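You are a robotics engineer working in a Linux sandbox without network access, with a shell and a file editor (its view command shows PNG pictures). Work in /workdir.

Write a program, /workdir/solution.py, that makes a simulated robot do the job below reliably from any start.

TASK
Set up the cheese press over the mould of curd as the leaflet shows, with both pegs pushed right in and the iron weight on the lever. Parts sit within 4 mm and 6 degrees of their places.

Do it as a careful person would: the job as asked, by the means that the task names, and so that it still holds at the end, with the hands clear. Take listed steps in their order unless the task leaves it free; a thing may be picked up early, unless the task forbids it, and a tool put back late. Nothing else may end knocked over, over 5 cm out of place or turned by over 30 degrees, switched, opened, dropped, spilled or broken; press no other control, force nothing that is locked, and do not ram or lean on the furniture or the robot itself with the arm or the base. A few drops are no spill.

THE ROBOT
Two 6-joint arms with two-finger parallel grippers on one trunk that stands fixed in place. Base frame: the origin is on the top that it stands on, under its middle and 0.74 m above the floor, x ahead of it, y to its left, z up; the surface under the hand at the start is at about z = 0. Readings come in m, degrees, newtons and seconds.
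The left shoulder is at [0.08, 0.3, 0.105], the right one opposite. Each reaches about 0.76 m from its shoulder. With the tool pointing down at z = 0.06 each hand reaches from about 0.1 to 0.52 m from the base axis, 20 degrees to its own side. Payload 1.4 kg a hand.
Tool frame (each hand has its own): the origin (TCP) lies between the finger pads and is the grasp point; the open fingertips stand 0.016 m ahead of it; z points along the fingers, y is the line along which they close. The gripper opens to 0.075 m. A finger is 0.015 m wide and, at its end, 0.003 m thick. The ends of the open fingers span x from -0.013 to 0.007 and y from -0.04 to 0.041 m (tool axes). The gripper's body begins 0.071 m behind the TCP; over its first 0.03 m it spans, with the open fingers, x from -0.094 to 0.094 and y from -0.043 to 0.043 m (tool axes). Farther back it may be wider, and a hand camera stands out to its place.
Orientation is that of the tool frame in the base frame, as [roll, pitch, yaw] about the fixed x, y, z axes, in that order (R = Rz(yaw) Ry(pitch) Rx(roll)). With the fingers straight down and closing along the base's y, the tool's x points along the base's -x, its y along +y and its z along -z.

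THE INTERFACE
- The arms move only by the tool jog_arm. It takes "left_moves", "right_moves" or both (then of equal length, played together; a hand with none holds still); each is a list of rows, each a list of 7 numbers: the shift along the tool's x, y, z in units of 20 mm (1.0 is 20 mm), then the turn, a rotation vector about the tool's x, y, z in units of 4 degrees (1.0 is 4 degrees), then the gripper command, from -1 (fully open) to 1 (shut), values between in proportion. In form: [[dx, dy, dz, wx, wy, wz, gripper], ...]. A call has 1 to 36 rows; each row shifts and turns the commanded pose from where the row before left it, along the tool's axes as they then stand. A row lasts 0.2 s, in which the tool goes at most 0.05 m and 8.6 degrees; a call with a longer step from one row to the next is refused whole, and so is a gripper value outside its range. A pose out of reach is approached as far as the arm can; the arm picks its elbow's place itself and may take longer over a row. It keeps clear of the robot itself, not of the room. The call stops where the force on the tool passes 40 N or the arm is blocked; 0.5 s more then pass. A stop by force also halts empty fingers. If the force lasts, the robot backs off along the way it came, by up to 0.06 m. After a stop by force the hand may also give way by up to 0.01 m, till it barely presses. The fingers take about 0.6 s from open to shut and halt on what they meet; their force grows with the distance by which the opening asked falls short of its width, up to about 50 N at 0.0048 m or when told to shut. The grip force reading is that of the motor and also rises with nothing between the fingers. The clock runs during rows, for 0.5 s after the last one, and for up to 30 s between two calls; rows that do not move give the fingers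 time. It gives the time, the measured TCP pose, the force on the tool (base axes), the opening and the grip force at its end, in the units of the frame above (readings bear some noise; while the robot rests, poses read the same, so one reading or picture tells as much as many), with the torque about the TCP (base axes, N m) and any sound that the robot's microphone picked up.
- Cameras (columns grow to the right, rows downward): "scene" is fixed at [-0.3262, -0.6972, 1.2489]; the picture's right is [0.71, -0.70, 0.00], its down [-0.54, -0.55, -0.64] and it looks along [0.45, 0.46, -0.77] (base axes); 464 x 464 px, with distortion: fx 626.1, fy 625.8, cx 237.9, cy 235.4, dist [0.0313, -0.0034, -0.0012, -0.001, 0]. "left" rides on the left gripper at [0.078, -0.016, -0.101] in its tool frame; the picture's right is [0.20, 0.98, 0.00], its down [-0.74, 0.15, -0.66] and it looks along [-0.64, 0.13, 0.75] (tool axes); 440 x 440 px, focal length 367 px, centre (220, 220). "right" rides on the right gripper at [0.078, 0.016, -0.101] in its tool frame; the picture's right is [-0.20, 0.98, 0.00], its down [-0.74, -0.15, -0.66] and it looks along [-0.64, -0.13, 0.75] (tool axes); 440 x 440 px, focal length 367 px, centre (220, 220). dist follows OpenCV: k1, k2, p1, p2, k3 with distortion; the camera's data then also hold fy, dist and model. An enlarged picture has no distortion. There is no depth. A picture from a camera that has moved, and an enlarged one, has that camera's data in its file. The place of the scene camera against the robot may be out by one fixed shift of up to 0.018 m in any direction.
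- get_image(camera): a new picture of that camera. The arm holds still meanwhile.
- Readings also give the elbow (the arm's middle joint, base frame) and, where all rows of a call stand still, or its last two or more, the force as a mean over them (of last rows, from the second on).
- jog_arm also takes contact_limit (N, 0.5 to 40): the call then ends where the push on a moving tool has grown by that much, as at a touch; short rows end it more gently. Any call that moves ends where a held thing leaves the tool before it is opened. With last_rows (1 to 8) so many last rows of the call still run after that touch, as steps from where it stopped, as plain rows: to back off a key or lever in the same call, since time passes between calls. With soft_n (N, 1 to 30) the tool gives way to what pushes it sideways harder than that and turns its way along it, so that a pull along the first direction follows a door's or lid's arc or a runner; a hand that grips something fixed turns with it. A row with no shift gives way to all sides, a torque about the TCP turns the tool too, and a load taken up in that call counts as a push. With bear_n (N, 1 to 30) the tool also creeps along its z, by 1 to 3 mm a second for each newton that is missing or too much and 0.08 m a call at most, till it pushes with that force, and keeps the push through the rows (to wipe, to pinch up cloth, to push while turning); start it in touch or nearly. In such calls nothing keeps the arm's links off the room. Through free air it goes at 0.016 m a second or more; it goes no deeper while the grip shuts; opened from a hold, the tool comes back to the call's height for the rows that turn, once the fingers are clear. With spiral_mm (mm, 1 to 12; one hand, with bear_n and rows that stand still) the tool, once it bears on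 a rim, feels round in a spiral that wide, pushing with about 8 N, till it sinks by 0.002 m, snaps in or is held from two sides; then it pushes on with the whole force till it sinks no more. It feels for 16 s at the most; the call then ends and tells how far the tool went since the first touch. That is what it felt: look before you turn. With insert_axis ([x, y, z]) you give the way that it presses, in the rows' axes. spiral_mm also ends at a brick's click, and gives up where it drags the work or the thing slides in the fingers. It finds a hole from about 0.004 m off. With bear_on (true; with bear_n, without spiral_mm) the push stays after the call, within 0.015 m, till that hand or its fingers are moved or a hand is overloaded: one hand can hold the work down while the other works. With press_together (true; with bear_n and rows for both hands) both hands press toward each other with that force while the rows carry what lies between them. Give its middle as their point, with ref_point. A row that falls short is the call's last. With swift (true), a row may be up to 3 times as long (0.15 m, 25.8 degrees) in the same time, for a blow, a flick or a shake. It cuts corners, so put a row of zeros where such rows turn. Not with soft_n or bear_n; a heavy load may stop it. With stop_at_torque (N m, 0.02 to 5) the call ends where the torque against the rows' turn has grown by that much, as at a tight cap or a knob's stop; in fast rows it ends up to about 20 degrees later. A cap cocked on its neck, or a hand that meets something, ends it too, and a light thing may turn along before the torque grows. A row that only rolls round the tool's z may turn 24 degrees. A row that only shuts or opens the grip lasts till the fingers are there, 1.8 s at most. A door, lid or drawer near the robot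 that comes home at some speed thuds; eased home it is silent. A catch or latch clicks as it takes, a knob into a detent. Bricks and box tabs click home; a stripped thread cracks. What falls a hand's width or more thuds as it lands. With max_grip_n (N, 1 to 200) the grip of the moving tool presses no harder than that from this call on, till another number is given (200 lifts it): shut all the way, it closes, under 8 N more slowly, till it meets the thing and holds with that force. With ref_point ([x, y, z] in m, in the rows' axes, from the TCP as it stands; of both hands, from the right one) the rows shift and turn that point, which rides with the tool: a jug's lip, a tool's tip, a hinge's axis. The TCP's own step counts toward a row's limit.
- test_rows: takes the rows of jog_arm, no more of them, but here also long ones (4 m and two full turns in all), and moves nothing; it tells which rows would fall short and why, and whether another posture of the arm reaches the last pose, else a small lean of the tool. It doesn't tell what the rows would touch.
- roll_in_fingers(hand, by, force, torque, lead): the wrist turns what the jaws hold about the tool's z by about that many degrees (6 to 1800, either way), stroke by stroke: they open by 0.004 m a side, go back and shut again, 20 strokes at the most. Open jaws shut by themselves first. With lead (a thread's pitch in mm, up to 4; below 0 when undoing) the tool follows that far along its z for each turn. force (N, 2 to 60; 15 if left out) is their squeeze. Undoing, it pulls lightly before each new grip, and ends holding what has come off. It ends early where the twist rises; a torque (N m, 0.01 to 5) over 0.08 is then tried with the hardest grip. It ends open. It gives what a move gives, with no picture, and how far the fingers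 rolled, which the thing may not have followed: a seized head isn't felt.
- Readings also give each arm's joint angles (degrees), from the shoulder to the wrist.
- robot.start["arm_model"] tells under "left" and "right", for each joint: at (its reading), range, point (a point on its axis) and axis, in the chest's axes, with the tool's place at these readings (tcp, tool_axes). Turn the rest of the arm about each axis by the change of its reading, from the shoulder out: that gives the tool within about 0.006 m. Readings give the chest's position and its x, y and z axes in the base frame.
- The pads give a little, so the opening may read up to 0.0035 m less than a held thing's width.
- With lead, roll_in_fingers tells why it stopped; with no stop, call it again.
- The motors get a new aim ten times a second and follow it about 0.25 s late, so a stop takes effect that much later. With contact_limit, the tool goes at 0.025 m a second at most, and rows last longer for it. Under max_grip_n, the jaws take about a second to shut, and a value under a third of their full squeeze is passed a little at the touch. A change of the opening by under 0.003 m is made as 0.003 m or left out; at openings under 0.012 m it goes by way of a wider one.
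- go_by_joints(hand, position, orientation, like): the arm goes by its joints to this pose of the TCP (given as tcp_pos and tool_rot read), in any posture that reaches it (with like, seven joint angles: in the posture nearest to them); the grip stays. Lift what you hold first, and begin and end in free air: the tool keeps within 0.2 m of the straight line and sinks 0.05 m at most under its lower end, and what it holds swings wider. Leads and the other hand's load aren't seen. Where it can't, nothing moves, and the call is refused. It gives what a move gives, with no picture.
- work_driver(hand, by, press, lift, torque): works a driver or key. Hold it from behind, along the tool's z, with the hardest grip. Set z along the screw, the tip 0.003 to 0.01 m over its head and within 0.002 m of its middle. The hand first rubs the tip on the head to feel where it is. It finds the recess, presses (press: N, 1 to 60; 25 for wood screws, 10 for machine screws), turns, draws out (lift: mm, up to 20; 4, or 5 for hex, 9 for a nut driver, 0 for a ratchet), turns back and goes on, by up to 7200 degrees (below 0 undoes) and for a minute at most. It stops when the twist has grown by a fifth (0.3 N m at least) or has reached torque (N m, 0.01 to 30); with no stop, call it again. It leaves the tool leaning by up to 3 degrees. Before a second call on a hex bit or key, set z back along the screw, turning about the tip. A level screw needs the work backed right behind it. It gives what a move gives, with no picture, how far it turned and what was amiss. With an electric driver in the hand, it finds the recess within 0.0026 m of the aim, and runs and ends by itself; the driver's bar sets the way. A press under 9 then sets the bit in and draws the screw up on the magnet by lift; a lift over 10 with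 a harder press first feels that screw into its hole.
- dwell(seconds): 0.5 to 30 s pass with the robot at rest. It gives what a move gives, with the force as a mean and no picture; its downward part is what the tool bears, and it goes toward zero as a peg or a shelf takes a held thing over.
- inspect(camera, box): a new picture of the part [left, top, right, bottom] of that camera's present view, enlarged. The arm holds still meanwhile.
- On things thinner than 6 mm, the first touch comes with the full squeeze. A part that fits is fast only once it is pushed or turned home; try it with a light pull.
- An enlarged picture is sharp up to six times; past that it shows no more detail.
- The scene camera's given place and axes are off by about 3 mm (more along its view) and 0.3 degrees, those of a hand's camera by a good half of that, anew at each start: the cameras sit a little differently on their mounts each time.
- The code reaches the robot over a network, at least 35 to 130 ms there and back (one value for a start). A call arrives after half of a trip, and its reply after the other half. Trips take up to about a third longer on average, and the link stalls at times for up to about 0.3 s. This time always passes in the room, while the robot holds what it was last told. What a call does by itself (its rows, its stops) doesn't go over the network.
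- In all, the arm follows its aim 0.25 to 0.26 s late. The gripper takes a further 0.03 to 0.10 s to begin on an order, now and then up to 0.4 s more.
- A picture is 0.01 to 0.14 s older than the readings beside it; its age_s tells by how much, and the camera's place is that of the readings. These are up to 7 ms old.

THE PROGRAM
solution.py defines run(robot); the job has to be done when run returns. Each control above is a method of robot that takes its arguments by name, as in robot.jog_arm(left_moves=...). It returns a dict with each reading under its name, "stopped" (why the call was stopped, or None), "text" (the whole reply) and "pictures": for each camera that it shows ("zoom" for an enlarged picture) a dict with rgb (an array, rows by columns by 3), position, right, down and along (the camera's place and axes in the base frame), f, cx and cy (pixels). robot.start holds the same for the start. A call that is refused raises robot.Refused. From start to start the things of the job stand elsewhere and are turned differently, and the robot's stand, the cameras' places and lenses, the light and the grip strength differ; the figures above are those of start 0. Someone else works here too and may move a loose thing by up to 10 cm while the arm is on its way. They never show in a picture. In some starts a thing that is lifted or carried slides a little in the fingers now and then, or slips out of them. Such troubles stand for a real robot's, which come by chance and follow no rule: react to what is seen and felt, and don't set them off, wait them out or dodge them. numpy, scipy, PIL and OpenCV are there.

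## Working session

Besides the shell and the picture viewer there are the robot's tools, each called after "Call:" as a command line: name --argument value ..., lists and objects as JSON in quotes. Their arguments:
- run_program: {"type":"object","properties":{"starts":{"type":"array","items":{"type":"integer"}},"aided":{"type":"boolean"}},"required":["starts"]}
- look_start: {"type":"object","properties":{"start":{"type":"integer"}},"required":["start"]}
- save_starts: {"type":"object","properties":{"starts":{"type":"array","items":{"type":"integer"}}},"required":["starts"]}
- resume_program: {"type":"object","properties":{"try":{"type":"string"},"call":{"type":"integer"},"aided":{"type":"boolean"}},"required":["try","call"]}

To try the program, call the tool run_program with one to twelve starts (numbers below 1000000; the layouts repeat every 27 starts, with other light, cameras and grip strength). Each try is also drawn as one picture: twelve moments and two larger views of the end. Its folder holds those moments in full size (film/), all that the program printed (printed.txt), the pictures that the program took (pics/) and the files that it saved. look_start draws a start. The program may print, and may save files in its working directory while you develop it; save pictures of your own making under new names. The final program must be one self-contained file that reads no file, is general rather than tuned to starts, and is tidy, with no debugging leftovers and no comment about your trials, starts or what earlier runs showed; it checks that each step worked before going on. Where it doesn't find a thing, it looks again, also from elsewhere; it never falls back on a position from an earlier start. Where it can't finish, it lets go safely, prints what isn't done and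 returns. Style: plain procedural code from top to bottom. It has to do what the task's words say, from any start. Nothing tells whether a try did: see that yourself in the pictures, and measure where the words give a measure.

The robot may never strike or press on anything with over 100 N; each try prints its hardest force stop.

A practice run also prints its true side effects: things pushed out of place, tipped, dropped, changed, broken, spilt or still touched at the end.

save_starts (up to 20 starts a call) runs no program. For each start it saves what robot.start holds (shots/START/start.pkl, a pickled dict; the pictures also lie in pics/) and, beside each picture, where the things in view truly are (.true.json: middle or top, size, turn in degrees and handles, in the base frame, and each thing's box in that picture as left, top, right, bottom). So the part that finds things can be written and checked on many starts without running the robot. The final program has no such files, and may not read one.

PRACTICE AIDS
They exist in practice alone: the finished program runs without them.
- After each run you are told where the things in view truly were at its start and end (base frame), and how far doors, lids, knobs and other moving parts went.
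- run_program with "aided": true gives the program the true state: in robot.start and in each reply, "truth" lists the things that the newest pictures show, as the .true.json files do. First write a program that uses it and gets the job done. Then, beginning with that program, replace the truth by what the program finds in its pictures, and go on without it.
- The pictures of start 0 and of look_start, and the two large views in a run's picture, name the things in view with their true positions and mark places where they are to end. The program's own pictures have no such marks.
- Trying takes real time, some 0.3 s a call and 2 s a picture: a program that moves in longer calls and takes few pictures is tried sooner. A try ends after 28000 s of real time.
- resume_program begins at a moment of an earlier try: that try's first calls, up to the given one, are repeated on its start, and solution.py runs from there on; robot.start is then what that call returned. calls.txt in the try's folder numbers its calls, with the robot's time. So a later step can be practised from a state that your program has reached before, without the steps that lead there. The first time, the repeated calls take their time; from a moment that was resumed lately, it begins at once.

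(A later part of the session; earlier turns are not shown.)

```bash
cd /workdir; cat src/p4_fitting.py; 
```

```text
# ---------------------------------------------------------------- fitting shapes to pictures

WARMTH = {"wood": 2, "dark": 2, "pale": 2, "cream": 2, "brass": 3, "red": 2, "blue": -2}
LIGHTNESS = {"white": 1, "paper": 1, "iron": -1, "table": 0}


def all_edges(solids):
    """Rows of (start, end, normal, normal), and which of them belong to holes."""
    cuts = {id(cut): cut for solid in solids for cut in solid["cuts"]}
    edges = [solid["edges"] for solid in solids] + [cut["edges"] for cut in cuts.values()]
    hollow = np.repeat(np.arange(len(edges)) >= len(solids), [len(e) for e in edges])
    return np.vstack(edges), hollow


def make_view(picture):
    rgb = picture["rgb"].astype(np.float32)
    log = np.log(cv2.GaussianBlur(rgb, (0, 0), 0.8) + 12)
    return {"rgb": cv2.GaussianBlur(rgb, (0, 0), 0.6), "f": picture["f"], "size": len(rgb),
            "centre": np.array([picture["cx"], picture["cy"]]) - 0.5, "maps": {},
            "tones": np.dstack([log.mean(2), log[..., 0] - log[..., 2], log[..., 0] - log[..., 1]])}


def pixels(view, points):
    return points[..., :2] / np.maximum(points[..., 2:], 1e-3) * view["f"] + view["centre"]


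def rays_through(view, uv):
    return np.c_[(uv - view["centre"]) / view["f"], np.ones(len(uv))]


def in_frame(view, uv, border=3):
    return ((uv > border) & (uv < view["size"] - 1 - border)).all(-1)


def cast(scenery, rays):
    """Depth, stuff and name of what each ray from the camera meets first."""
    depth = np.full(len(rays), 9.0)
    stuff = np.full(len(rays), "", object)
    owner = np.full(len(rays), "", object)
    ways = unit(rays)
    for name, solids, T in scenery:
        back = inverse(T)
        for solid in solids:
            middle = apply(T, solid["middle"])
            aside = middle @ middle - np.maximum(ways @ middle, 0) ** 2
            near = np.flatnonzero(aside < solid["half"] @ solid["half"])
            if len(near):
                t = first_hit(solid, back[:3, 3], rays[near] @ T[:3, :3])
                hit = t < depth[near]
                depth[near[hit]], stuff[near[hit]], owner[near[hit]] = t[hit], solid["stuff"], name
    return depth, stuff, owner


def edge_marks(view, name, T, others, count, anywhere=False):
    """Points on the edges of a part that the camera can see, with the contrast due there."""
    edges, hollow = EDGES[name]
    sight = inverse(T)[:3, 3] - edges[:, :2].mean(1)
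    facing = np.einsum("ijk,ik->ij", edges[:, 2:], sight) > 0
    sharp = (edges[:, 2] * edges[:, 3]).sum(1) < 0.84
    use = np.where(hollow, sharp, (facing[:, 0] != facing[:, 1]) | (sharp & facing[:, 0]))
    ends = apply(T, edges[:, :2])
    use &= ends[..., 2].max(1) > 0.03
    length = use * view["f"] / np.maximum(ends[..., 2].mean(1), 0.05) * np.linalg.norm(
        np.cross(ends[:, 1] - ends[:, 0], unit(ends.mean(1))), axis=1)
    total = np.r_[0, np.cumsum(length)]
    stations = np.arange(0.7, total[-1], 1.5)
    index = np.searchsorted(total, stations) - 1
    share = (stations - total[index]) / length[index]
    X = ends[index, 0] + share[:, None] * (ends[index, 1] - ends[index, 0])
    keep = np.flatnonzero((X[:, 2] > 0.03) & (anywhere | in_frame(view, pixels(view, X))))
    stride = len(keep) // (2 * count) + 1
    keep = keep[::stride]
    index, share, X = index[keep], share[keep], X[keep]
    uv = pixels(view, X)
    tangent = unit(pixels(view, X + 1e-4 * unit(ends[index, 1] - ends[index, 0])) - uv)
    normal = tangent[:, ::-1] * [1, -1]
    rays = rays_through(view, np.vstack([uv - normal, uv, uv + normal]))
    depth, stuff, owner = (a.reshape(3, -1) for a in cast(others + [(name, SHAPES[name], T)], rays))
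    bend = abs((X[:, 2] / np.maximum(depth[::2], MM)).sum(0) - 2) * view["f"]
    mine = owner[::2] == name
    seen = (depth[1] > X[:, 2] - 0.001) & mine.any(0) & (bend > 0.05)
    seen &= (mine | (depth[::2] > X[:, 2] - 0.004)).all(0)
    warm = np.array([WARMTH.get(b, 0) - WARMTH.get(a, 0) for a, b in stuff[::2].T])
    light = np.array([LIGHTNESS.get(b, np.nan) - LIGHTNESS.get(a, np.nan) for a, b in stuff[::2].T])
    kind = np.where(abs(warm) > 1, 1, np.where(abs(light) > 0, 2, 0))
    flip = np.where(kind == 1, warm < 0, (kind == 2) & (light < 0))
    marks = {"X": X, "normal": np.where(flip[:, None], -normal, normal), "kind": kind,
             "index": index, "share": share,  # DEV
             "outline": mine[0] != mine[1], "length": np.full(len(X), 1.5 * stride),
             "outward": np.where(flip, -1, 1) * (mine[0] * 1 - mine[1])}
    return {key: value[seen] for key, value in marks.items()}


def edge_maps(view, blur):
    """Edge directions as complex pictures: any edge, toward warm, toward light."""
    if 0 not in view["maps"]:
        tones = view["tones"]
        g = (cv2.Sobel(tones, -1, 1, 0) + 1j * cv2.Sobel(tones, -1, 0, 1)) / 8
        power = abs(g[..., 0]) ** 2 + 0.5 * abs(g[..., 1]) ** 2
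        maps = [(g[..., 0] ** 2 + 0.5 * g[..., 1] ** 2) / (power + 0.035 ** 2),
                g[..., 1] / np.hypot(abs(g[..., 1]), 0.07),
                g[..., 0] / np.hypot(abs(g[..., 0]), 0.07)]
        view["maps"][0] = np.array(maps, np.complex64)
    if blur not in view["maps"]:
        maps = view["maps"][0].view(np.float32).reshape(3, view["size"], -1, 2)
        maps = np.array([cv2.GaussianBlur(m, (0, 0), blur) for m in maps]).view(np.complex64)[..., 0]
        maps *= np.hypot(1, 0.7 * blur)
        maps[:, [0, -1]] = maps[:, :, [0, -1]] = 0
        view["maps"][blur] = maps
    return view["maps"][blur]


def edge_support(view, marks, uv, blur):
    """How well the picture's edges agree with marks that fall at uv (sets, marks, 2)."""
    way = marks["normal"] @ [1, -1j]
    way = np.where(marks["kind"] == 0, way ** 2 * np.where(marks["outline"], 1, 0.6), way)
    u, v = np.moveaxis(np.clip(uv + 0.5, 0, view["size"] - 1).astype(int), -1, 0)
    return np.minimum((edge_maps(view, blur)[marks["kind"], v, u] * way).real, 1).mean(-1)


def pixel_motion(view, T, X):
    """How the pixels of points X move with a small twist of the part at T."""
    local = apply(inverse(T), X)
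    motion = np.concatenate([np.broadcast_to(np.eye(3), (len(X), 3, 3)),
                             np.cross(np.eye(3), local[:, None])], 1) @ T[:3, :3].T
    slope = X[:, None, :2] / X[:, None, 2:]
    return (motion[..., :2] - slope * motion[..., 2:]) * view["f"] / X[:, None, 2:]


def coarse_twists(view, marks, T, root, rng):
    """The likeliest twists (in units of root's columns) that lay the marks on edges."""
    motion = np.einsum("nik,ij->jnk", pixel_motion(view, T, marks["X"]), root).reshape(6, -1)
    basis, reach, _ = np.linalg.svd(motion, full_matrices=False)
    reach = reach / np.sqrt(len(marks["X"]))
    uv = pixels(view, marks["X"])
    blurs = [b for b in (12, 8, 5, 3, 2, 1.2) if b < max(reach[0] / 2.5, 1.3)][-5:]
    z = rng.normal(size=(2500 if len(blurs) > 1 else 500, 6)) * np.where(reach > blurs[0] / 2, 1.3, 0)
    z[0] = 0
    for step, blur in enumerate(np.repeat(blurs, 2)):
        moved = uv + (z @ basis.T @ motion).reshape(len(z), -1, 2)
        score = edge_support(view, marks, moved, blur) - 0.006 * (z ** 2).sum(1)
        order = np.argsort(-score)[:40]
        best = z[order]
        jitter = np.minimum(0.6, (0.8 if step % 2 else 1.2) * blur / np.maximum(reach, 1e-6))
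        z = np.vstack([best, best[(rng.random(600) ** 2 * 40).astype(int)]
                       + rng.normal(size=(600, 6)) * jitter * rng.random((600, 1))])
    apart = np.linalg.norm((best - best[0]) * reach, axis=1) > 3
    return np.vstack([best[:1], best[apart][:1]]) @ basis.T


def edge_offsets(view, marks, span):
    """The offsets and strengths of the picture's edges across each mark."""
    steps = np.arange(-span - 2, span + 2.1, 0.5)
    normal = marks["normal"][:, None, None]
    uv = (pixels(view, marks["X"])[:, None, None] + steps[:, None, None] * normal
          + np.array([-1.3, 0, 1.3])[:, None] * normal[..., ::-1] * [1, -1]).astype(np.float32)
    rgb, tones = (cv2.remap(view[key], uv.reshape(len(uv), -1, 2), None, cv2.INTER_CUBIC,
                            borderMode=cv2.BORDER_REPLICATE).reshape(len(uv), -1, 3, 3).mean(2)
                  for key in ("rgb", "tones"))
    slope = np.linalg.norm(rgb[:, 2:] - rgb[:, :-2], axis=2)
    before, here, after = slope[:, 2:-4], slope[:, 3:-3], slope[:, 4:-2]
    peak = (here >= before) & (here > after)
    offset = steps[4:-4] + 0.25 * (after - before) / np.maximum(2 * here - before - after, 1e-6)
    step = tones[:, 7:-1] - tones[:, 1:-7]
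    plain = np.hypot(step[..., 0], 0.7 * step[..., 1])
    kind = marks["kind"][:, None]
    size = np.where(kind == 1, np.maximum(step[..., 1] + 0.25 * abs(step[..., 0]), 0),
                    np.where(kind == 2, np.maximum(step[..., 0], 0), plain))
    strength = size ** 2 / (size ** 2 + np.where(kind == 0, 0.09, 0.16) ** 2)
    return np.where(peak, offset, 0), strength * peak


def settle(view, name, prior, root, z, others):
    """Refines a twist from the prior pose till the part's edges lie on the picture's."""
    for span, widths in ((5, (2.5, 1.8, 1.3)), (3, (1.2, 0.9, 0.8))):
        T = prior @ from_twist(root @ z[:6])
        marks = edge_marks(view, name, T, others, 260)
        if len(marks["X"]) < 12:
            return None
        scale = np.clip(0.0004 * view["f"] / marks["X"][:, 2].mean(), 1, 2)
        offset, strength = edge_offsets(view, marks, round(span * scale))
        rows = np.einsum("nik,nk->ni", pixel_motion(view, T, marks["X"]), marks["normal"])
        swell = marks["outward"] * np.hypot(0.3, 0.0002 * view["f"] / marks["X"][:, 2])
        A, start = np.c_[rows @ root, swell], np.r_[z[:6], 0]
        z = start
        noise = np.hypot(0.35, 0.00015 * view["f"] / marks["X"][:, 2])
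        noise *= np.sqrt(max(len(A) / 25, 1))
        for width in np.repeat(widths, 2) * scale:
            miss = offset - (A @ (z - start))[:, None]
            match = strength / (1 + (miss / width) ** 2) ** 2
            found = offset[np.arange(len(A)), match.argmax(1)]
            match = match.max(1)
            weight = match * np.where(marks["outline"], 1, 0.7) / noise ** 2
            z = np.linalg.solve(A.T * weight @ A + np.eye(7), A.T * weight @ (found + A @ start))
    worth = np.where(marks["outline"], 1, 0.4)
    return {"pose": prior @ from_twist(root @ z[:6]), "surprise": np.linalg.norm(z),
            "middle": apply(inverse(T), marks["X"].mean(0)), "swell": swell * np.sqrt(weight),
            "extent": np.sqrt(marks["X"].var(0)[:2].sum()),
            "quality": match @ worth / worth.sum(), "length": marks["length"].sum(),
            "count": match.sum(),  # DEV
            "marks": marks, "found": found, "weight": weight, "about": T, "match": match,  # DEV
            "rows": rows * np.sqrt(weight)[:, None],
            "values": (found + A @ start) * np.sqrt(weight)}


def fit_part(view, name, prior, spread, others, rng):
    """Fits a part near its prior pose in the camera's frame; None if too little shows."""
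    values, vectors = np.linalg.eigh(spread)
    root = vectors * np.sqrt(np.maximum(values, 1e-14))
    marks = edge_marks(view, name, prior, others, 110)
    if len(marks["X"]) < 12:
        return None
    fits = [settle(view, name, prior, root, z, others)
            for z in coarse_twists(view, marks, prior, root, rng)]
    return max((f for f in fits if f), key=lambda f: f["quality"] - 0.004 * f["surprise"] ** 2,
               default=None)


def finger_solids(opening):
    levels = [(-61, -96, 24), (-47, -96, 24), (-38, -62, 19), (-15, -33, 9), (17, -6, 4)]
    solids = []
    for side in (1, -1):
        rings = [[(x, -0.5 * side, z), (8, -0.5 * side, z), (8, y * side, z), (x, y * side, z)][::side]
                 for z, x, y in levels]
        solids += [loft(rings[k:k + 2], "robot", at=shift(y=side * opening / 2)) for k in range(4)]
    return solids


HAND_SOLIDS = [box(-43, 0, -84, -56, 106, 126, "robot"), box(-44, 0, -200, -84, 64, 64, "robot")]
LINK_SOLIDS = {0: [box(10, 0, -105, 45, 100, 90, "robot")], 1: [box(0, 0, 0, 305, 85, 95, "robot")],
               2: [box(-55, 0, -35, 285, 85, 85, "robot")], 3: [box(-30, 0, -30, 112, 140, 85, "robot")]}
STALK = [box(45, 0, -128, -94, 120, 60, "robot")]
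TRUNK = [box(0, 0, 0, 110, 110, 110, "robot"),
         box(0, 0, 60, 590, 60, 60, "robot", at=spin(1, -0.29)),
         box(-120, 0, 540, 800, 170, 150, "robot")]
TABLE = [box(330, 0, -30, -0.3, 900, 2000, "table")]
EDGES = {name: all_edges(solids) for name, solids in SHAPES.items()}
# The dish's walls mirror what is round them: only its rim shows reliably.
EDGES["dish"] = tuple(part[EDGES["dish"][0][:, :2, 2].min(1) > 0.017] for part in EDGES["dish"])
```

```bash
cd /workdir; cat src/p5_belief.py src/p6_motion.py
```

```text
# ---------------------------------------------------------------- what is known, and how well
#
# One Kalman filter holds the errors of both arms and the poses of the cameras and things.
# Each pose hangs on a parent: the room, an arm, a hand or another thing.

def doubt(shifts, turns):
    """The covariance of a pose from its spreads in mm and degrees."""
    return np.diag(np.r_[np.ones(3) * shifts * MM, np.ones(3) * turns * DEG] ** 2)


ARM_DOUBT = np.diag(np.r_[np.repeat([2.0, 0.5, 0.2], 6) ** 2 * DEG ** 2,
                          np.diag(doubt(4, 0.35)), np.diag(doubt(1.5, 0.1))])
PLAY = doubt(0.8, 0.15)
GOOD_FIT, BAD_FIT = 0.36, 0.22
PARK = np.array([-20, -35, 95, 45, 90, 0]) * DEG
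CAMERAS = {"scene": "scene", "left": "left camera", "right": "right camera"}


def camera_pose(picture):
    turn = np.stack([picture[key] for key in ("right", "down", "along")], 1)
    return pose(Rotation.from_matrix(turn).as_matrix(), picture["position"])


def read_pose(reply, hand):
    turn = Rotation.from_euler("xyz", reply[hand + "_tool_rot"], degrees=True)
    return pose(turn.as_matrix(), reply[hand + "_tcp_pos"])


def read_joints(reply, hand):
    rounded = np.delete(reply[hand + "_joint angles"], 2) * DEG
    exact = joints_for(hand, read_pose(reply, hand))
    return exact if abs(exact - rounded).max() < DEG else rounded


def new_world(robot):
    start = robot.start
    sizes = {hand + " arm": len(ARM_DOUBT) for hand in HANDS}
    sizes.update({name: 6 for name in (*HANDS, *CAMERAS.values(), *SHAPES)})
    ends = np.cumsum(list(sizes.values()))
    w = {"robot": robot, "rng": np.random.default_rng(0), "frames": {},
         "block": {name: slice(end - n, end) for (name, n), end in zip(sizes.items(), ends)},
         "cov": np.zeros((ends[-1], ends[-1])), "lens": start["pictures"], "done": [],
         "floor": 0.0, "span": (-1, 1), "astray": set(), "step": None, "tints": {}}
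    for key, value in (("errors", np.zeros(len(ARM_DOUBT))), ("load", (0.0, np.zeros(3))),
                       ("held", None), ("grasp", None), ("shunned", ()), ("opening", OPEN), ("width", OPEN), ("bias", np.zeros(6))):
        w[key] = dict.fromkeys(HANDS, value)
    w["q"] = {hand: read_joints(start, hand) for hand in HANDS}
    w["aim"] = dict(w["q"])
    set_frame(w, "scene", "room", camera_pose(start["pictures"]["scene"]), doubt(9, 0.3))
    for hand in HANDS:
        block = w["block"][hand + " arm"]
        w["cov"][block, block] = ARM_DOUBT
        set_frame(w, hand, hand + " arm", np.eye(4), PLAY)
        mount = inverse(read_pose(start, hand)) @ camera_pose(start["pictures"][hand])
        set_frame(w, CAMERAS[hand], hand, mount, doubt(1.6, 0.2))
    return w


def set_frame(w, name, parent, T, spread, slope=None):
    """Hangs a pose on a parent; slope tells how it depends on what was known before."""
    block, cov = w["block"][name], w["cov"]
    slope = np.zeros((6, len(cov))) if slope is None else slope
    cross = slope @ cov
    cross[:, block] = cross @ slope.T + spread
    cov[block], cov[:, block] = cross, cross.T
    w["frames"][name] = (parent, T)


def loosen(w, name, spread):
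    block = w["block"][name]
    w["cov"][block, block] += spread


def load_torques(w, hand, frames):
    newtons, point = w["load"][hand]
    return torques(hand, frames, point, -newtons * UP)


def bending(w, hand, q):
    """What the errors of the joints' readings grow with: nothing, the angle, the burden."""
    frames = links(hand, q)
    burden = torques(hand, frames, (-0.04, 0, -0.13), -12 * UP) + load_torques(w, hand, frames)
    return np.stack([np.ones_like(burden), q - PARK, burden], -2)


def arm_pose(w, hand, q):
    """Where the tool truly is when the joints read q, and the frames of the links."""
    errors, foot = w["errors"][hand], shift(*shoulder(hand))
    frames = links(hand, q + (bending(w, hand, q) * errors[:18].reshape(3, 6)).sum(-2))
    stand = foot @ from_twist(errors[18:24]) @ inverse(foot)
    return stand @ frames[-1] @ from_twist(errors[24:]), frames


def true_pose(w, hand, q):
    return arm_pose(w, hand, q)[0] @ w["frames"][hand][1]


def reading_for(w, hand, T, rounds=2):
    """What the joints have to read for the tool to be truly at T."""
    q = joints_for(hand, T)
    for _ in range(rounds):
        q = joints_for(hand, T @ inverse(true_pose(w, hand, q)) @ tool_pose(hand, q))
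    return q


def locate(w, name):
    """A pose in the room, and how it changes with the filter's state."""
    if name in w["frames"]:
        parent, T = w["frames"][name]
        P, slope = locate(w, parent)
        slope = adjoint(inverse(T)) @ slope
        slope[:, w["block"][name]] += np.eye(6)
        return P @ T, slope
    slope = np.zeros((6, len(w["cov"])))
    if name == "room":
        return np.eye(4), slope
    hand = name.split()[0]
    T, frames = arm_pose(w, hand, w["q"][hand])
    ways, pivots = joint_lines(hand, frames)
    joints = np.c_[np.cross(ways, T[:3, 3] - pivots) @ T[:3, :3], ways @ T[:3, :3]].T
    slope[:, w["block"][name]] = np.hstack(
        [joints * row for row in bending(w, hand, w["q"][hand])]
        + [adjoint(inverse(T) @ shift(*shoulder(hand))), np.eye(6)])
    return T, slope


def where(w, name):
    return locate(w, name)[0]


def relative(w, parent, name):
    """A pose in another's frame, its slope and its covariance."""
    (A, a), (B, b) = locate(w, parent), locate(w, name)
    T = inverse(A) @ B
    slope = b - adjoint(inverse(T)) @ a
    return T, slope, slope @ w["cov"] @ slope.T


def rehang(w, name, parent, spread, turned=np.eye(4)):
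    """Gives a thing a new parent, and new axes if it is turned into itself."""
    T, slope, _ = relative(w, parent, name)
    set_frame(w, name, parent, T @ turned, spread, adjoint(inverse(turned)) @ slope)


def correct(w, slope, values, noise):
    """Takes in a measurement."""
    cross = w["cov"] @ slope.T
    gain = np.linalg.solve(slope @ cross + noise, cross.T).T
    w["cov"] -= gain @ cross.T
    w["cov"] = (w["cov"] + w["cov"].T) / 2
    change = gain @ values
    for hand in HANDS:
        w["errors"][hand] = w["errors"][hand] + change[w["block"][hand + " arm"]]
    for name, (parent, T) in w["frames"].items():
        w["frames"][name] = (parent, T @ from_twist(change[w["block"][name]]))


def take_in(w, reply):
    """Notes the readings of a reply; an arm's play changes as it moves."""
    w["reply"] = reply
    dev_reply(w, reply)  # DEV
    for hand in HANDS:
        q = read_joints(reply, hand)
        keep = np.exp(-np.linalg.norm((q - w["q"][hand]) * LEVERS) / 0.08)
        parent, T = w["frames"][hand]
        slope = np.zeros((6, len(w["cov"])))
        slope[:, w["block"][hand]] = keep * np.eye(6)
        set_frame(w, hand, parent, from_twist(keep * to_twist(T)), (1 - keep ** 2) * PLAY, slope)
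        w["q"][hand], w["width"][hand] = q, reply[hand + "_grip_width"]
    return reply


def things(w, *but):
    return [(name, where(w, name)) for name in SHAPES if name in w["frames"] and name not in but]


# ---------------------------------------------------------------- looking

def scenery(w, viewer, *but):
    """All that can hide something from a camera, in the room's frame."""
    items = [("trunk", TRUNK, np.eye(4)), ("table", TABLE, np.eye(4))]
    for hand in HANDS:
        solids = HAND_SOLIDS + finger_solids(w["width"][hand])
        if hand != viewer:
            frames = arm_pose(w, hand, w["q"][hand])[1]
            items += [(hand, LINK_SOLIDS[k], frames[k]) for k in LINK_SOLIDS]
            solids = solids + STALK
        items.append((hand, solids, where(w, hand)))
    return items + [(name, SHAPES[name], T) for name, T in things(w, *but)]


def seen_from(T, items):
    return [(name, solids, inverse(T) @ at) for name, solids, at in items]


def lens_view(w, camera):
    lens = w["lens"][camera]
    return {"f": lens["f"], "centre": np.array([lens["cx"], lens["cy"]]), "size": len(lens["rgb"])}


def window(w, camera, name, points):
    """The square of a camera's view that holds these points of a thing, or None."""
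    view = lens_view(w, camera)
    size = view["size"]
    T, _, spread = relative(w, CAMERAS[camera], name)
    X = apply(T, points)
    X = X[X[:, 2] > 0.04]
    if not len(X):
        return None
    uv = pixels(view, X)
    motion = pixel_motion(view, T, X.mean(0, keepdims=True))[0]
    blur = np.sqrt(np.linalg.eigvalsh(motion.T @ spread @ motion)[-1])
    low, high = np.maximum(uv.min(0) - 3 * blur, 0), np.minimum(uv.max(0) + 3 * blur, size)
    if (high - low).min() < 6:
        return None
    side = int(np.clip(max(1.15 * (high - low).max(), 16 * blur), size / 6 + 1, size))
    left, top = np.clip((low + high - side) / 2, 0, size - side).astype(int).tolist()
    return [left, top, left + side, top + side]


def marks_due(w, camera, square, name):
    """The edges of a thing that a picture of this square would show."""
    view, T = lens_view(w, camera), where(w, CAMERAS[camera])
    zoom = view["size"] / (square[2] - square[0])
    view.update(f=view["f"] * zoom, centre=(view["centre"] - square[:2]) * zoom)
    return edge_marks(view, name, inverse(T) @ where(w, name), seen_from(T, scenery(w, camera, name)), 40)


def snap(w, camera, square=None):
    size = len(w["lens"][camera]["rgb"])
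    reply = w["robot"].inspect(camera=camera, box=square or [0, 0, size, size])
    dev_reply(w, reply)  # DEV
    return dict(make_view(reply["pictures"]["zoom"]), camera=camera)


def fit_in(w, view, name, extra):
    camera = CAMERAS[view["camera"]]
    T, _, spread = relative(w, camera, name)
    others = seen_from(where(w, camera), scenery(w, view["camera"], name))
    return fit_part(view, name, T, 1.5 * (spread + extra) + doubt(0.3, 0.1), others, w["rng"])


def believe(w, view, name, fit):
    """Takes in a fit, with room for the flaws of the shape and the lens."""
    T, slope, _ = relative(w, CAMERAS[view["camera"]], name)
    sight = fit["middle"] - inverse(T)[:3, 3]
    flaws = doubt(0.15, 0.06)
    flaws[:3, :3] += np.outer(sight, sight) * (0.002 ** 2 + (0.00015 / fit["extent"]) ** 2)
    about = adjoint(shift(*fit["middle"]))
    basis, rows = np.linalg.qr(np.c_[fit["rows"], fit["swell"]])
    rows, swell = rows[:, :6], rows[:, 6]
    noise = np.eye(7) + np.outer(swell, swell) + rows @ about @ flaws @ about.T @ rows.T
    correct(w, rows @ slope, basis.T @ fit["values"], noise)


def wobble(w, name, size):
    """The spread of a thing that may have slid by about size mm, in the fingers or as it stands."""
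    parent, T = w["frames"][name]
    if parent in HANDS:
        about, spread = adjoint(inverse(T)), doubt((1, 0.15, 1), (0.3, 1.2, 0.3))
    elif parent == "room" or name in UPRIGHT:
        about, spread = adjoint(pose(where(w, name)[:3, :3].T)), doubt((1, 1, 0.1), (0.05, 0.05, 0.5))
    elif "peg" in name:
        about, spread = np.eye(6), doubt((0.1, 0.1, 1), (0.2, 0.2, 0))
    else:
        about, spread = np.eye(6), doubt(0.7, 0.5)
    return size ** 2 * about @ spread @ about.T


def stand_at(w, name, T, size):
    """Notes that a thing stands at T, give or take size mm."""
    set_frame(w, name, "room", T, doubt(0.5, 0.15))
    loosen(w, name, wobble(w, name, size))


def measure(w, view, name, slides=()):
    """True if the picture shows the thing where it should be, or slid by one of the given
    distances; False if it is plainly not there; None if the picture can't tell."""
    best = None
    for size in (0, *slides):
        extra = wobble(w, name, size)
        fit = fit_in(w, view, name, extra)
        if fit and fit["length"] > 60:
            worth = fit["quality"] - 0.1 * (size > 0) - 0.1 * max(fit["surprise"] - 3.5, 0)
            if best is None or worth > best["worth"]:
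                best = dict(fit, worth=worth, extra=extra)
                best["slid"] = size  # DEV
        if best is None or best["worth"] > GOOD_FIT + 0.2:
            break
    dev_fit(w, view, name, best)  # DEV
    if best is None or best["worth"] < GOOD_FIT:
        return False if best and best["quality"] < BAD_FIT else None
    loosen(w, name, best["extra"])
    believe(w, view, name, best)
    return True


def look(w, camera, names, points=None, slides=(3,)):
    """Pictures the last named thing, or some points of it, and measures all that are named."""
    square = window(w, camera, names[-1], CORNERS[names[-1]] if points is None else points)
    if square is None or all(marks_due(w, camera, square, name)["length"].sum() < 80 for name in names):
        return None
    view = snap(w, camera, square)
    return [measure(w, view, name, slides) for name in names][-1]


def look_round(w, camera):
    """Measures all that a camera's whole view shows, the big things first; tells what is amiss."""
    view = snap(w, camera)
    names = sorted((name for name, _ in things(w, "leaflet")), key=lambda name: -np.ptp(CORNERS[name], axis=0).sum())
    return [name for name in names if measure(w, view, name) is False]
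# ---------------------------------------------------------------- moving
#
# The joints are springs with friction: the aim sent to them differs from the posture
# wanted by the sag under the load and by the friction's band.

def aim_for(w, hand, q):
    return q - load_torques(w, hand, links(hand, q)) / STIFFNESS + w["bias"][hand]


def rows_for(w, hand, aims, split=True):
    """The rows of jog_arm that lead through these aims."""
    grip = 1.0 if w["held"][hand] else float(1 - 2 * w["opening"][hand] / OPEN)
    rows, last = [], w["aim"][hand]
    for aim in np.clip(aims, LOW - DEG, HIGH + DEG):
        far, turn = gap(tool_pose(hand, last), tool_pose(hand, aim))
        count = int(max(far / 0.042, turn / (7.5 * DEG)) * split) + 1
        T = tool_pose(hand, np.linspace(last, aim, count + 1))
        for step in inverse(T[:-1]) @ T[1:]:
            rows.append((to_twist(step) / np.repeat([0.02, 4 * DEG], 3)).tolist() + [grip])
        last = aim
    return rows, last


def send(w, hand, aims):
    """Plays the aims, one a row; False if the robot stopped on the way."""
    rows, last = rows_for(w, hand, aims)
    for k in range(0, len(rows), 36):
        reply = take_in(w, w["robot"].jog_arm(**{hand + "_moves": rows[k:k + 36]}))
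        if reply["stopped"]:
            note(w, "STOPPED", reply["stopped"])  # DEV
            lose_aim(w, hand)
            return False
    w["aim"][hand] = last
    return True


def lose_aim(w, hand):
    """After a stop the robot aims at where it is."""
    w["bias"][hand] = np.zeros(6)
    w["aim"][hand] = aim_for(w, hand, w["q"][hand])


def eased(length, speed):
    t = np.linspace(0, 1, int(length / speed / 0.2) + 3)[1:]
    return t * t * (3 - 2 * t)


def travel(w, hand, goal):
    """Takes the arm through free air to a posture; False if there is no way."""
    name = w["held"][hand]
    upright = w["frames"][name][1][:3, 2] if name in UPRIGHT else None
    if name and not holds(w, hand):
        return False
    if np.isnan(goal).any() or room(space_for(w, hand), goal[None])[0] < 0:
        note(w, "GOAL not free", hand, goal / DEG)  # DEV
        return False
    for wanted in (0.035, 0.022, 0.022, 0.012):
        path = find_path(space_for(w, hand), w["q"][hand], goal, wanted, upright)
        note(w, "path", hand, wanted, path and len(path))  # DEV
        if path is None:
            continue
        speed = (0.14 if w["held"][hand] else 0.22) * (1 if wanted > 0.03 else 0.6)
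        q = np.vstack([a + eased(np.linalg.norm((b - a) * LEVERS), speed)[:, None] * (b - a)
                       for a, b in zip(path, path[1:])])
        aims = aim_for(w, hand, q)
        trial = rows_for(w, hand, aims[::-(len(aims) // 36 + 1)][::-1], split=False)[0]
        if would_fall_short(w, hand, trial):
            continue
        if not send(w, hand, aims + FRICTION * np.tanh((goal - path[-2]) / DEG)):
            return False
        miss = goal - w["q"][hand]
        note(w, "arrived", hand, miss / DEG)  # DEV
        if np.linalg.norm(miss * LEVERS) < 0.03:
            w["bias"][hand] = w["bias"][hand] + 0.5 * miss
            return True
        lose_aim(w, hand)
    return False


def would_fall_short(w, hand, rows):
    try:
        reply = w["robot"].test_rows(**{hand + "_moves": rows})
    except w["robot"].Refused:
        return False
    if hand + " hand would fall short" in reply:  # DEV
        note(w, "SHORT", reply["text"])  # DEV
    return hand + " hand would fall short" in reply


def glide(w, hand, T, speed=0.04):
    """Moves the tool straight to T; the friction is met as each joint sets off."""
    start = where(w, hand)
    far, turn = gap(start, T)
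    shares = eased(max(far, 0.2 * turn), speed)
    q = reading_for(w, hand, np.array([between(start, T, s) for s in shares]))
    if np.isnan(q).any() or abs(np.diff(q, axis=0, prepend=w["q"][hand][None])).max() > 0.3:
        note(w, "GLIDE out of reach")  # DEV
        return False
    lag = w["aim"][hand] - aim_for(w, hand, w["q"][hand])
    low, high = np.minimum(lag, -FRICTION), np.maximum(lag, FRICTION)
    aims = []
    for posture, step in zip(q, np.diff(q, axis=0, prepend=w["q"][hand][None])):
        lag = np.clip(lag + 3 * step, low, high)
        aims.append(aim_for(w, hand, posture) + lag)
    return send(w, hand, aims)


def push_on(w, hand):
    """The force that the arm's springs put on the tool, beyond what it carries."""
    q = w["q"][hand]
    arms = np.array([torques(hand, links(hand, q), (0, 0, 0), way) for way in np.eye(3)]).T
    band = FRICTION * STIFFNESS
    return np.linalg.lstsq(arms / band[:, None], (w["aim"][hand] - aim_for(w, hand, q)) / FRICTION, rcond=None)[0]


def nudge(w, hand, T, enough=0.0008, tries=3):
    """Adds what is missing to the aim till the tool is at T, or is held back."""
    for _ in range(tries):
        far, turn = gap(where(w, hand), T)
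        miss = reading_for(w, hand, T) - w["q"][hand]
        if max(far, 0.12 * turn) < enough or not abs(miss).max() < 0.2:
            break
        if np.linalg.norm(push_on(w, hand)) > 8 + 0.5 * w["load"][hand][0]:
            break
        send(w, hand, [w["aim"][hand] + miss])


def relax(w, hand):
    """Takes all push off the arm where it stands."""
    send(w, hand, np.linspace(w["aim"][hand], aim_for(w, hand, w["q"][hand]), 4)[1:])


def work_fingers(w, hand, rows=4):
    return send(w, hand, [w["aim"][hand]] * rows)


def park(w, hand):
    return abs(w["q"][hand] - PARK).max() < 0.05 or travel(w, hand, PARK)


def rise(w, hand):
    """Lifts a hand straight up from among the things, tilting it no more than its wrist needs."""
    start = tool_pose(hand, w["q"][hand])
    axis = unit(np.cross(start[:3, 3] - shoulder(hand), UP))
    T = np.tile(start, (70, 1, 1))
    T[:, :3, :3] = Rotation.from_rotvec(np.outer(np.arange(len(T)) * DEG, axis)).as_matrix() @ start[:3, :3]
    way = []
    for height in eased(0.25, 0.07) * max(TALLEST + 0.08 - start[2, 3], 0):
        q = joints_for(hand, moved(T, height * UP))
        way += list(q[joint_room(q) > DEG][:1])
    free = room(space_for(w, hand), np.array([w["q"][hand]] + way))
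    way = way[:np.argmax(np.r_[free[1:] < min(free[0] - 0.002, 0.01), True])]
    return bool(way) and send(w, hand, way)


def around(point, reach):
    return point + reach * np.vstack([np.eye(3), -np.eye(3)])


def doubt_after(w, hand, q, names, points, spread):
    """How unsure the offset between the named things would be after a look from this posture."""
    w = dict(w, q={**w["q"], hand: q})
    square, T = window(w, hand, names[-1], points), where(w, CAMERAS[hand])
    if square is None:
        return spread
    noise = np.zeros((3, 3))
    for name in names:
        marks = marks_due(w, hand, square, name)
        across = marks["normal"] @ T[:3, :2].T * (np.sqrt(marks["length"]) / marks["X"][:, 2])[:, None]
        noise += np.linalg.inv(across.T @ across * 2000 + np.eye(3) * 1e4) + np.eye(3) * 0.0002 ** 2
    return spread - spread @ np.linalg.solve(spread + noise, spread)


def go_to_any(w, hand, postures):
    return any(travel(w, hand, reading_for(w, hand, tool_pose(hand, q))) for q in postures[:3])


def overlook(w, hand, point):
    """Takes an empty hand's camera high over a point of the table."""
    q = w["rng"].uniform(LOW + 6 * DEG, HIGH - 6 * DEG, (60000, 6))
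    q[:, :3] = w["rng"].uniform((-90, -60, 50), (120, 25, 140), (len(q), 3)) * DEG
    cameras = tool_pose(hand, q) @ w["frames"][CAMERAS[hand]][1]
    sight, ray = point - cameras[:, :3, 3], cameras[:, :3, :3] @ unit((0, -0.15, 1))
    costs = (np.linalg.norm(unit(sight) - ray, axis=1) + 0.8 * ray[:, 2]
             + 2 * abs(np.linalg.norm(sight, axis=1) - 0.55))
    q = q[np.argsort(costs)[:300]]
    q = q[abs(reading_for(w, hand, tool_pose(hand, q)) - q).max(1) < 0.2]
    return go_to_any(w, hand, q[room(space_for(w, hand), q) > 0.04])


def watch(w, hand, names, points, spread, keep_off=np.zeros((0, 4))):
    """Takes an empty hand's camera to where it best tells these points of the last named thing."""
    rng, space = w["rng"], space_for(w, hand)
    space["robot"] = np.vstack([space["robot"], keep_off])
    ahead = (0.18 + rng.exponential(0.08, (12000, 1))) * rng.normal((0, -0.2, 1), (0.13, 0.07, 0), (12000, 3))
    T = tool_pose(hand, rng.uniform(LOW, HIGH, (len(ahead), 6)))
    T[:, :3, 3] = (apply(where(w, names[-1]), points.mean(0))
                   - np.einsum("nij,nj->ni", T[:, :3, :3], apply(w["frames"][CAMERAS[hand]][1], ahead)))
    q = joints_for(hand, T)
    q = q[(joint_room(q) > 8 * DEG) & (T[:, 2, 3] > 0.05)][:700]
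    q = q[room(space, q) > 0.035][:40] if len(q) else q
    costs = [np.sqrt(np.trace(doubt_after(w, hand, posture, names, points, spread)))
             * (1 + 0.2 * np.linalg.norm((posture - w["q"][hand]) * LEVERS)) for posture in q]
    note(w, "watch", hand, names, len(q), np.sqrt(np.trace(spread)) / MM, np.sort(costs)[:3] / MM)  # DEV
    return go_to_any(w, hand, q[np.argsort(costs)])
```

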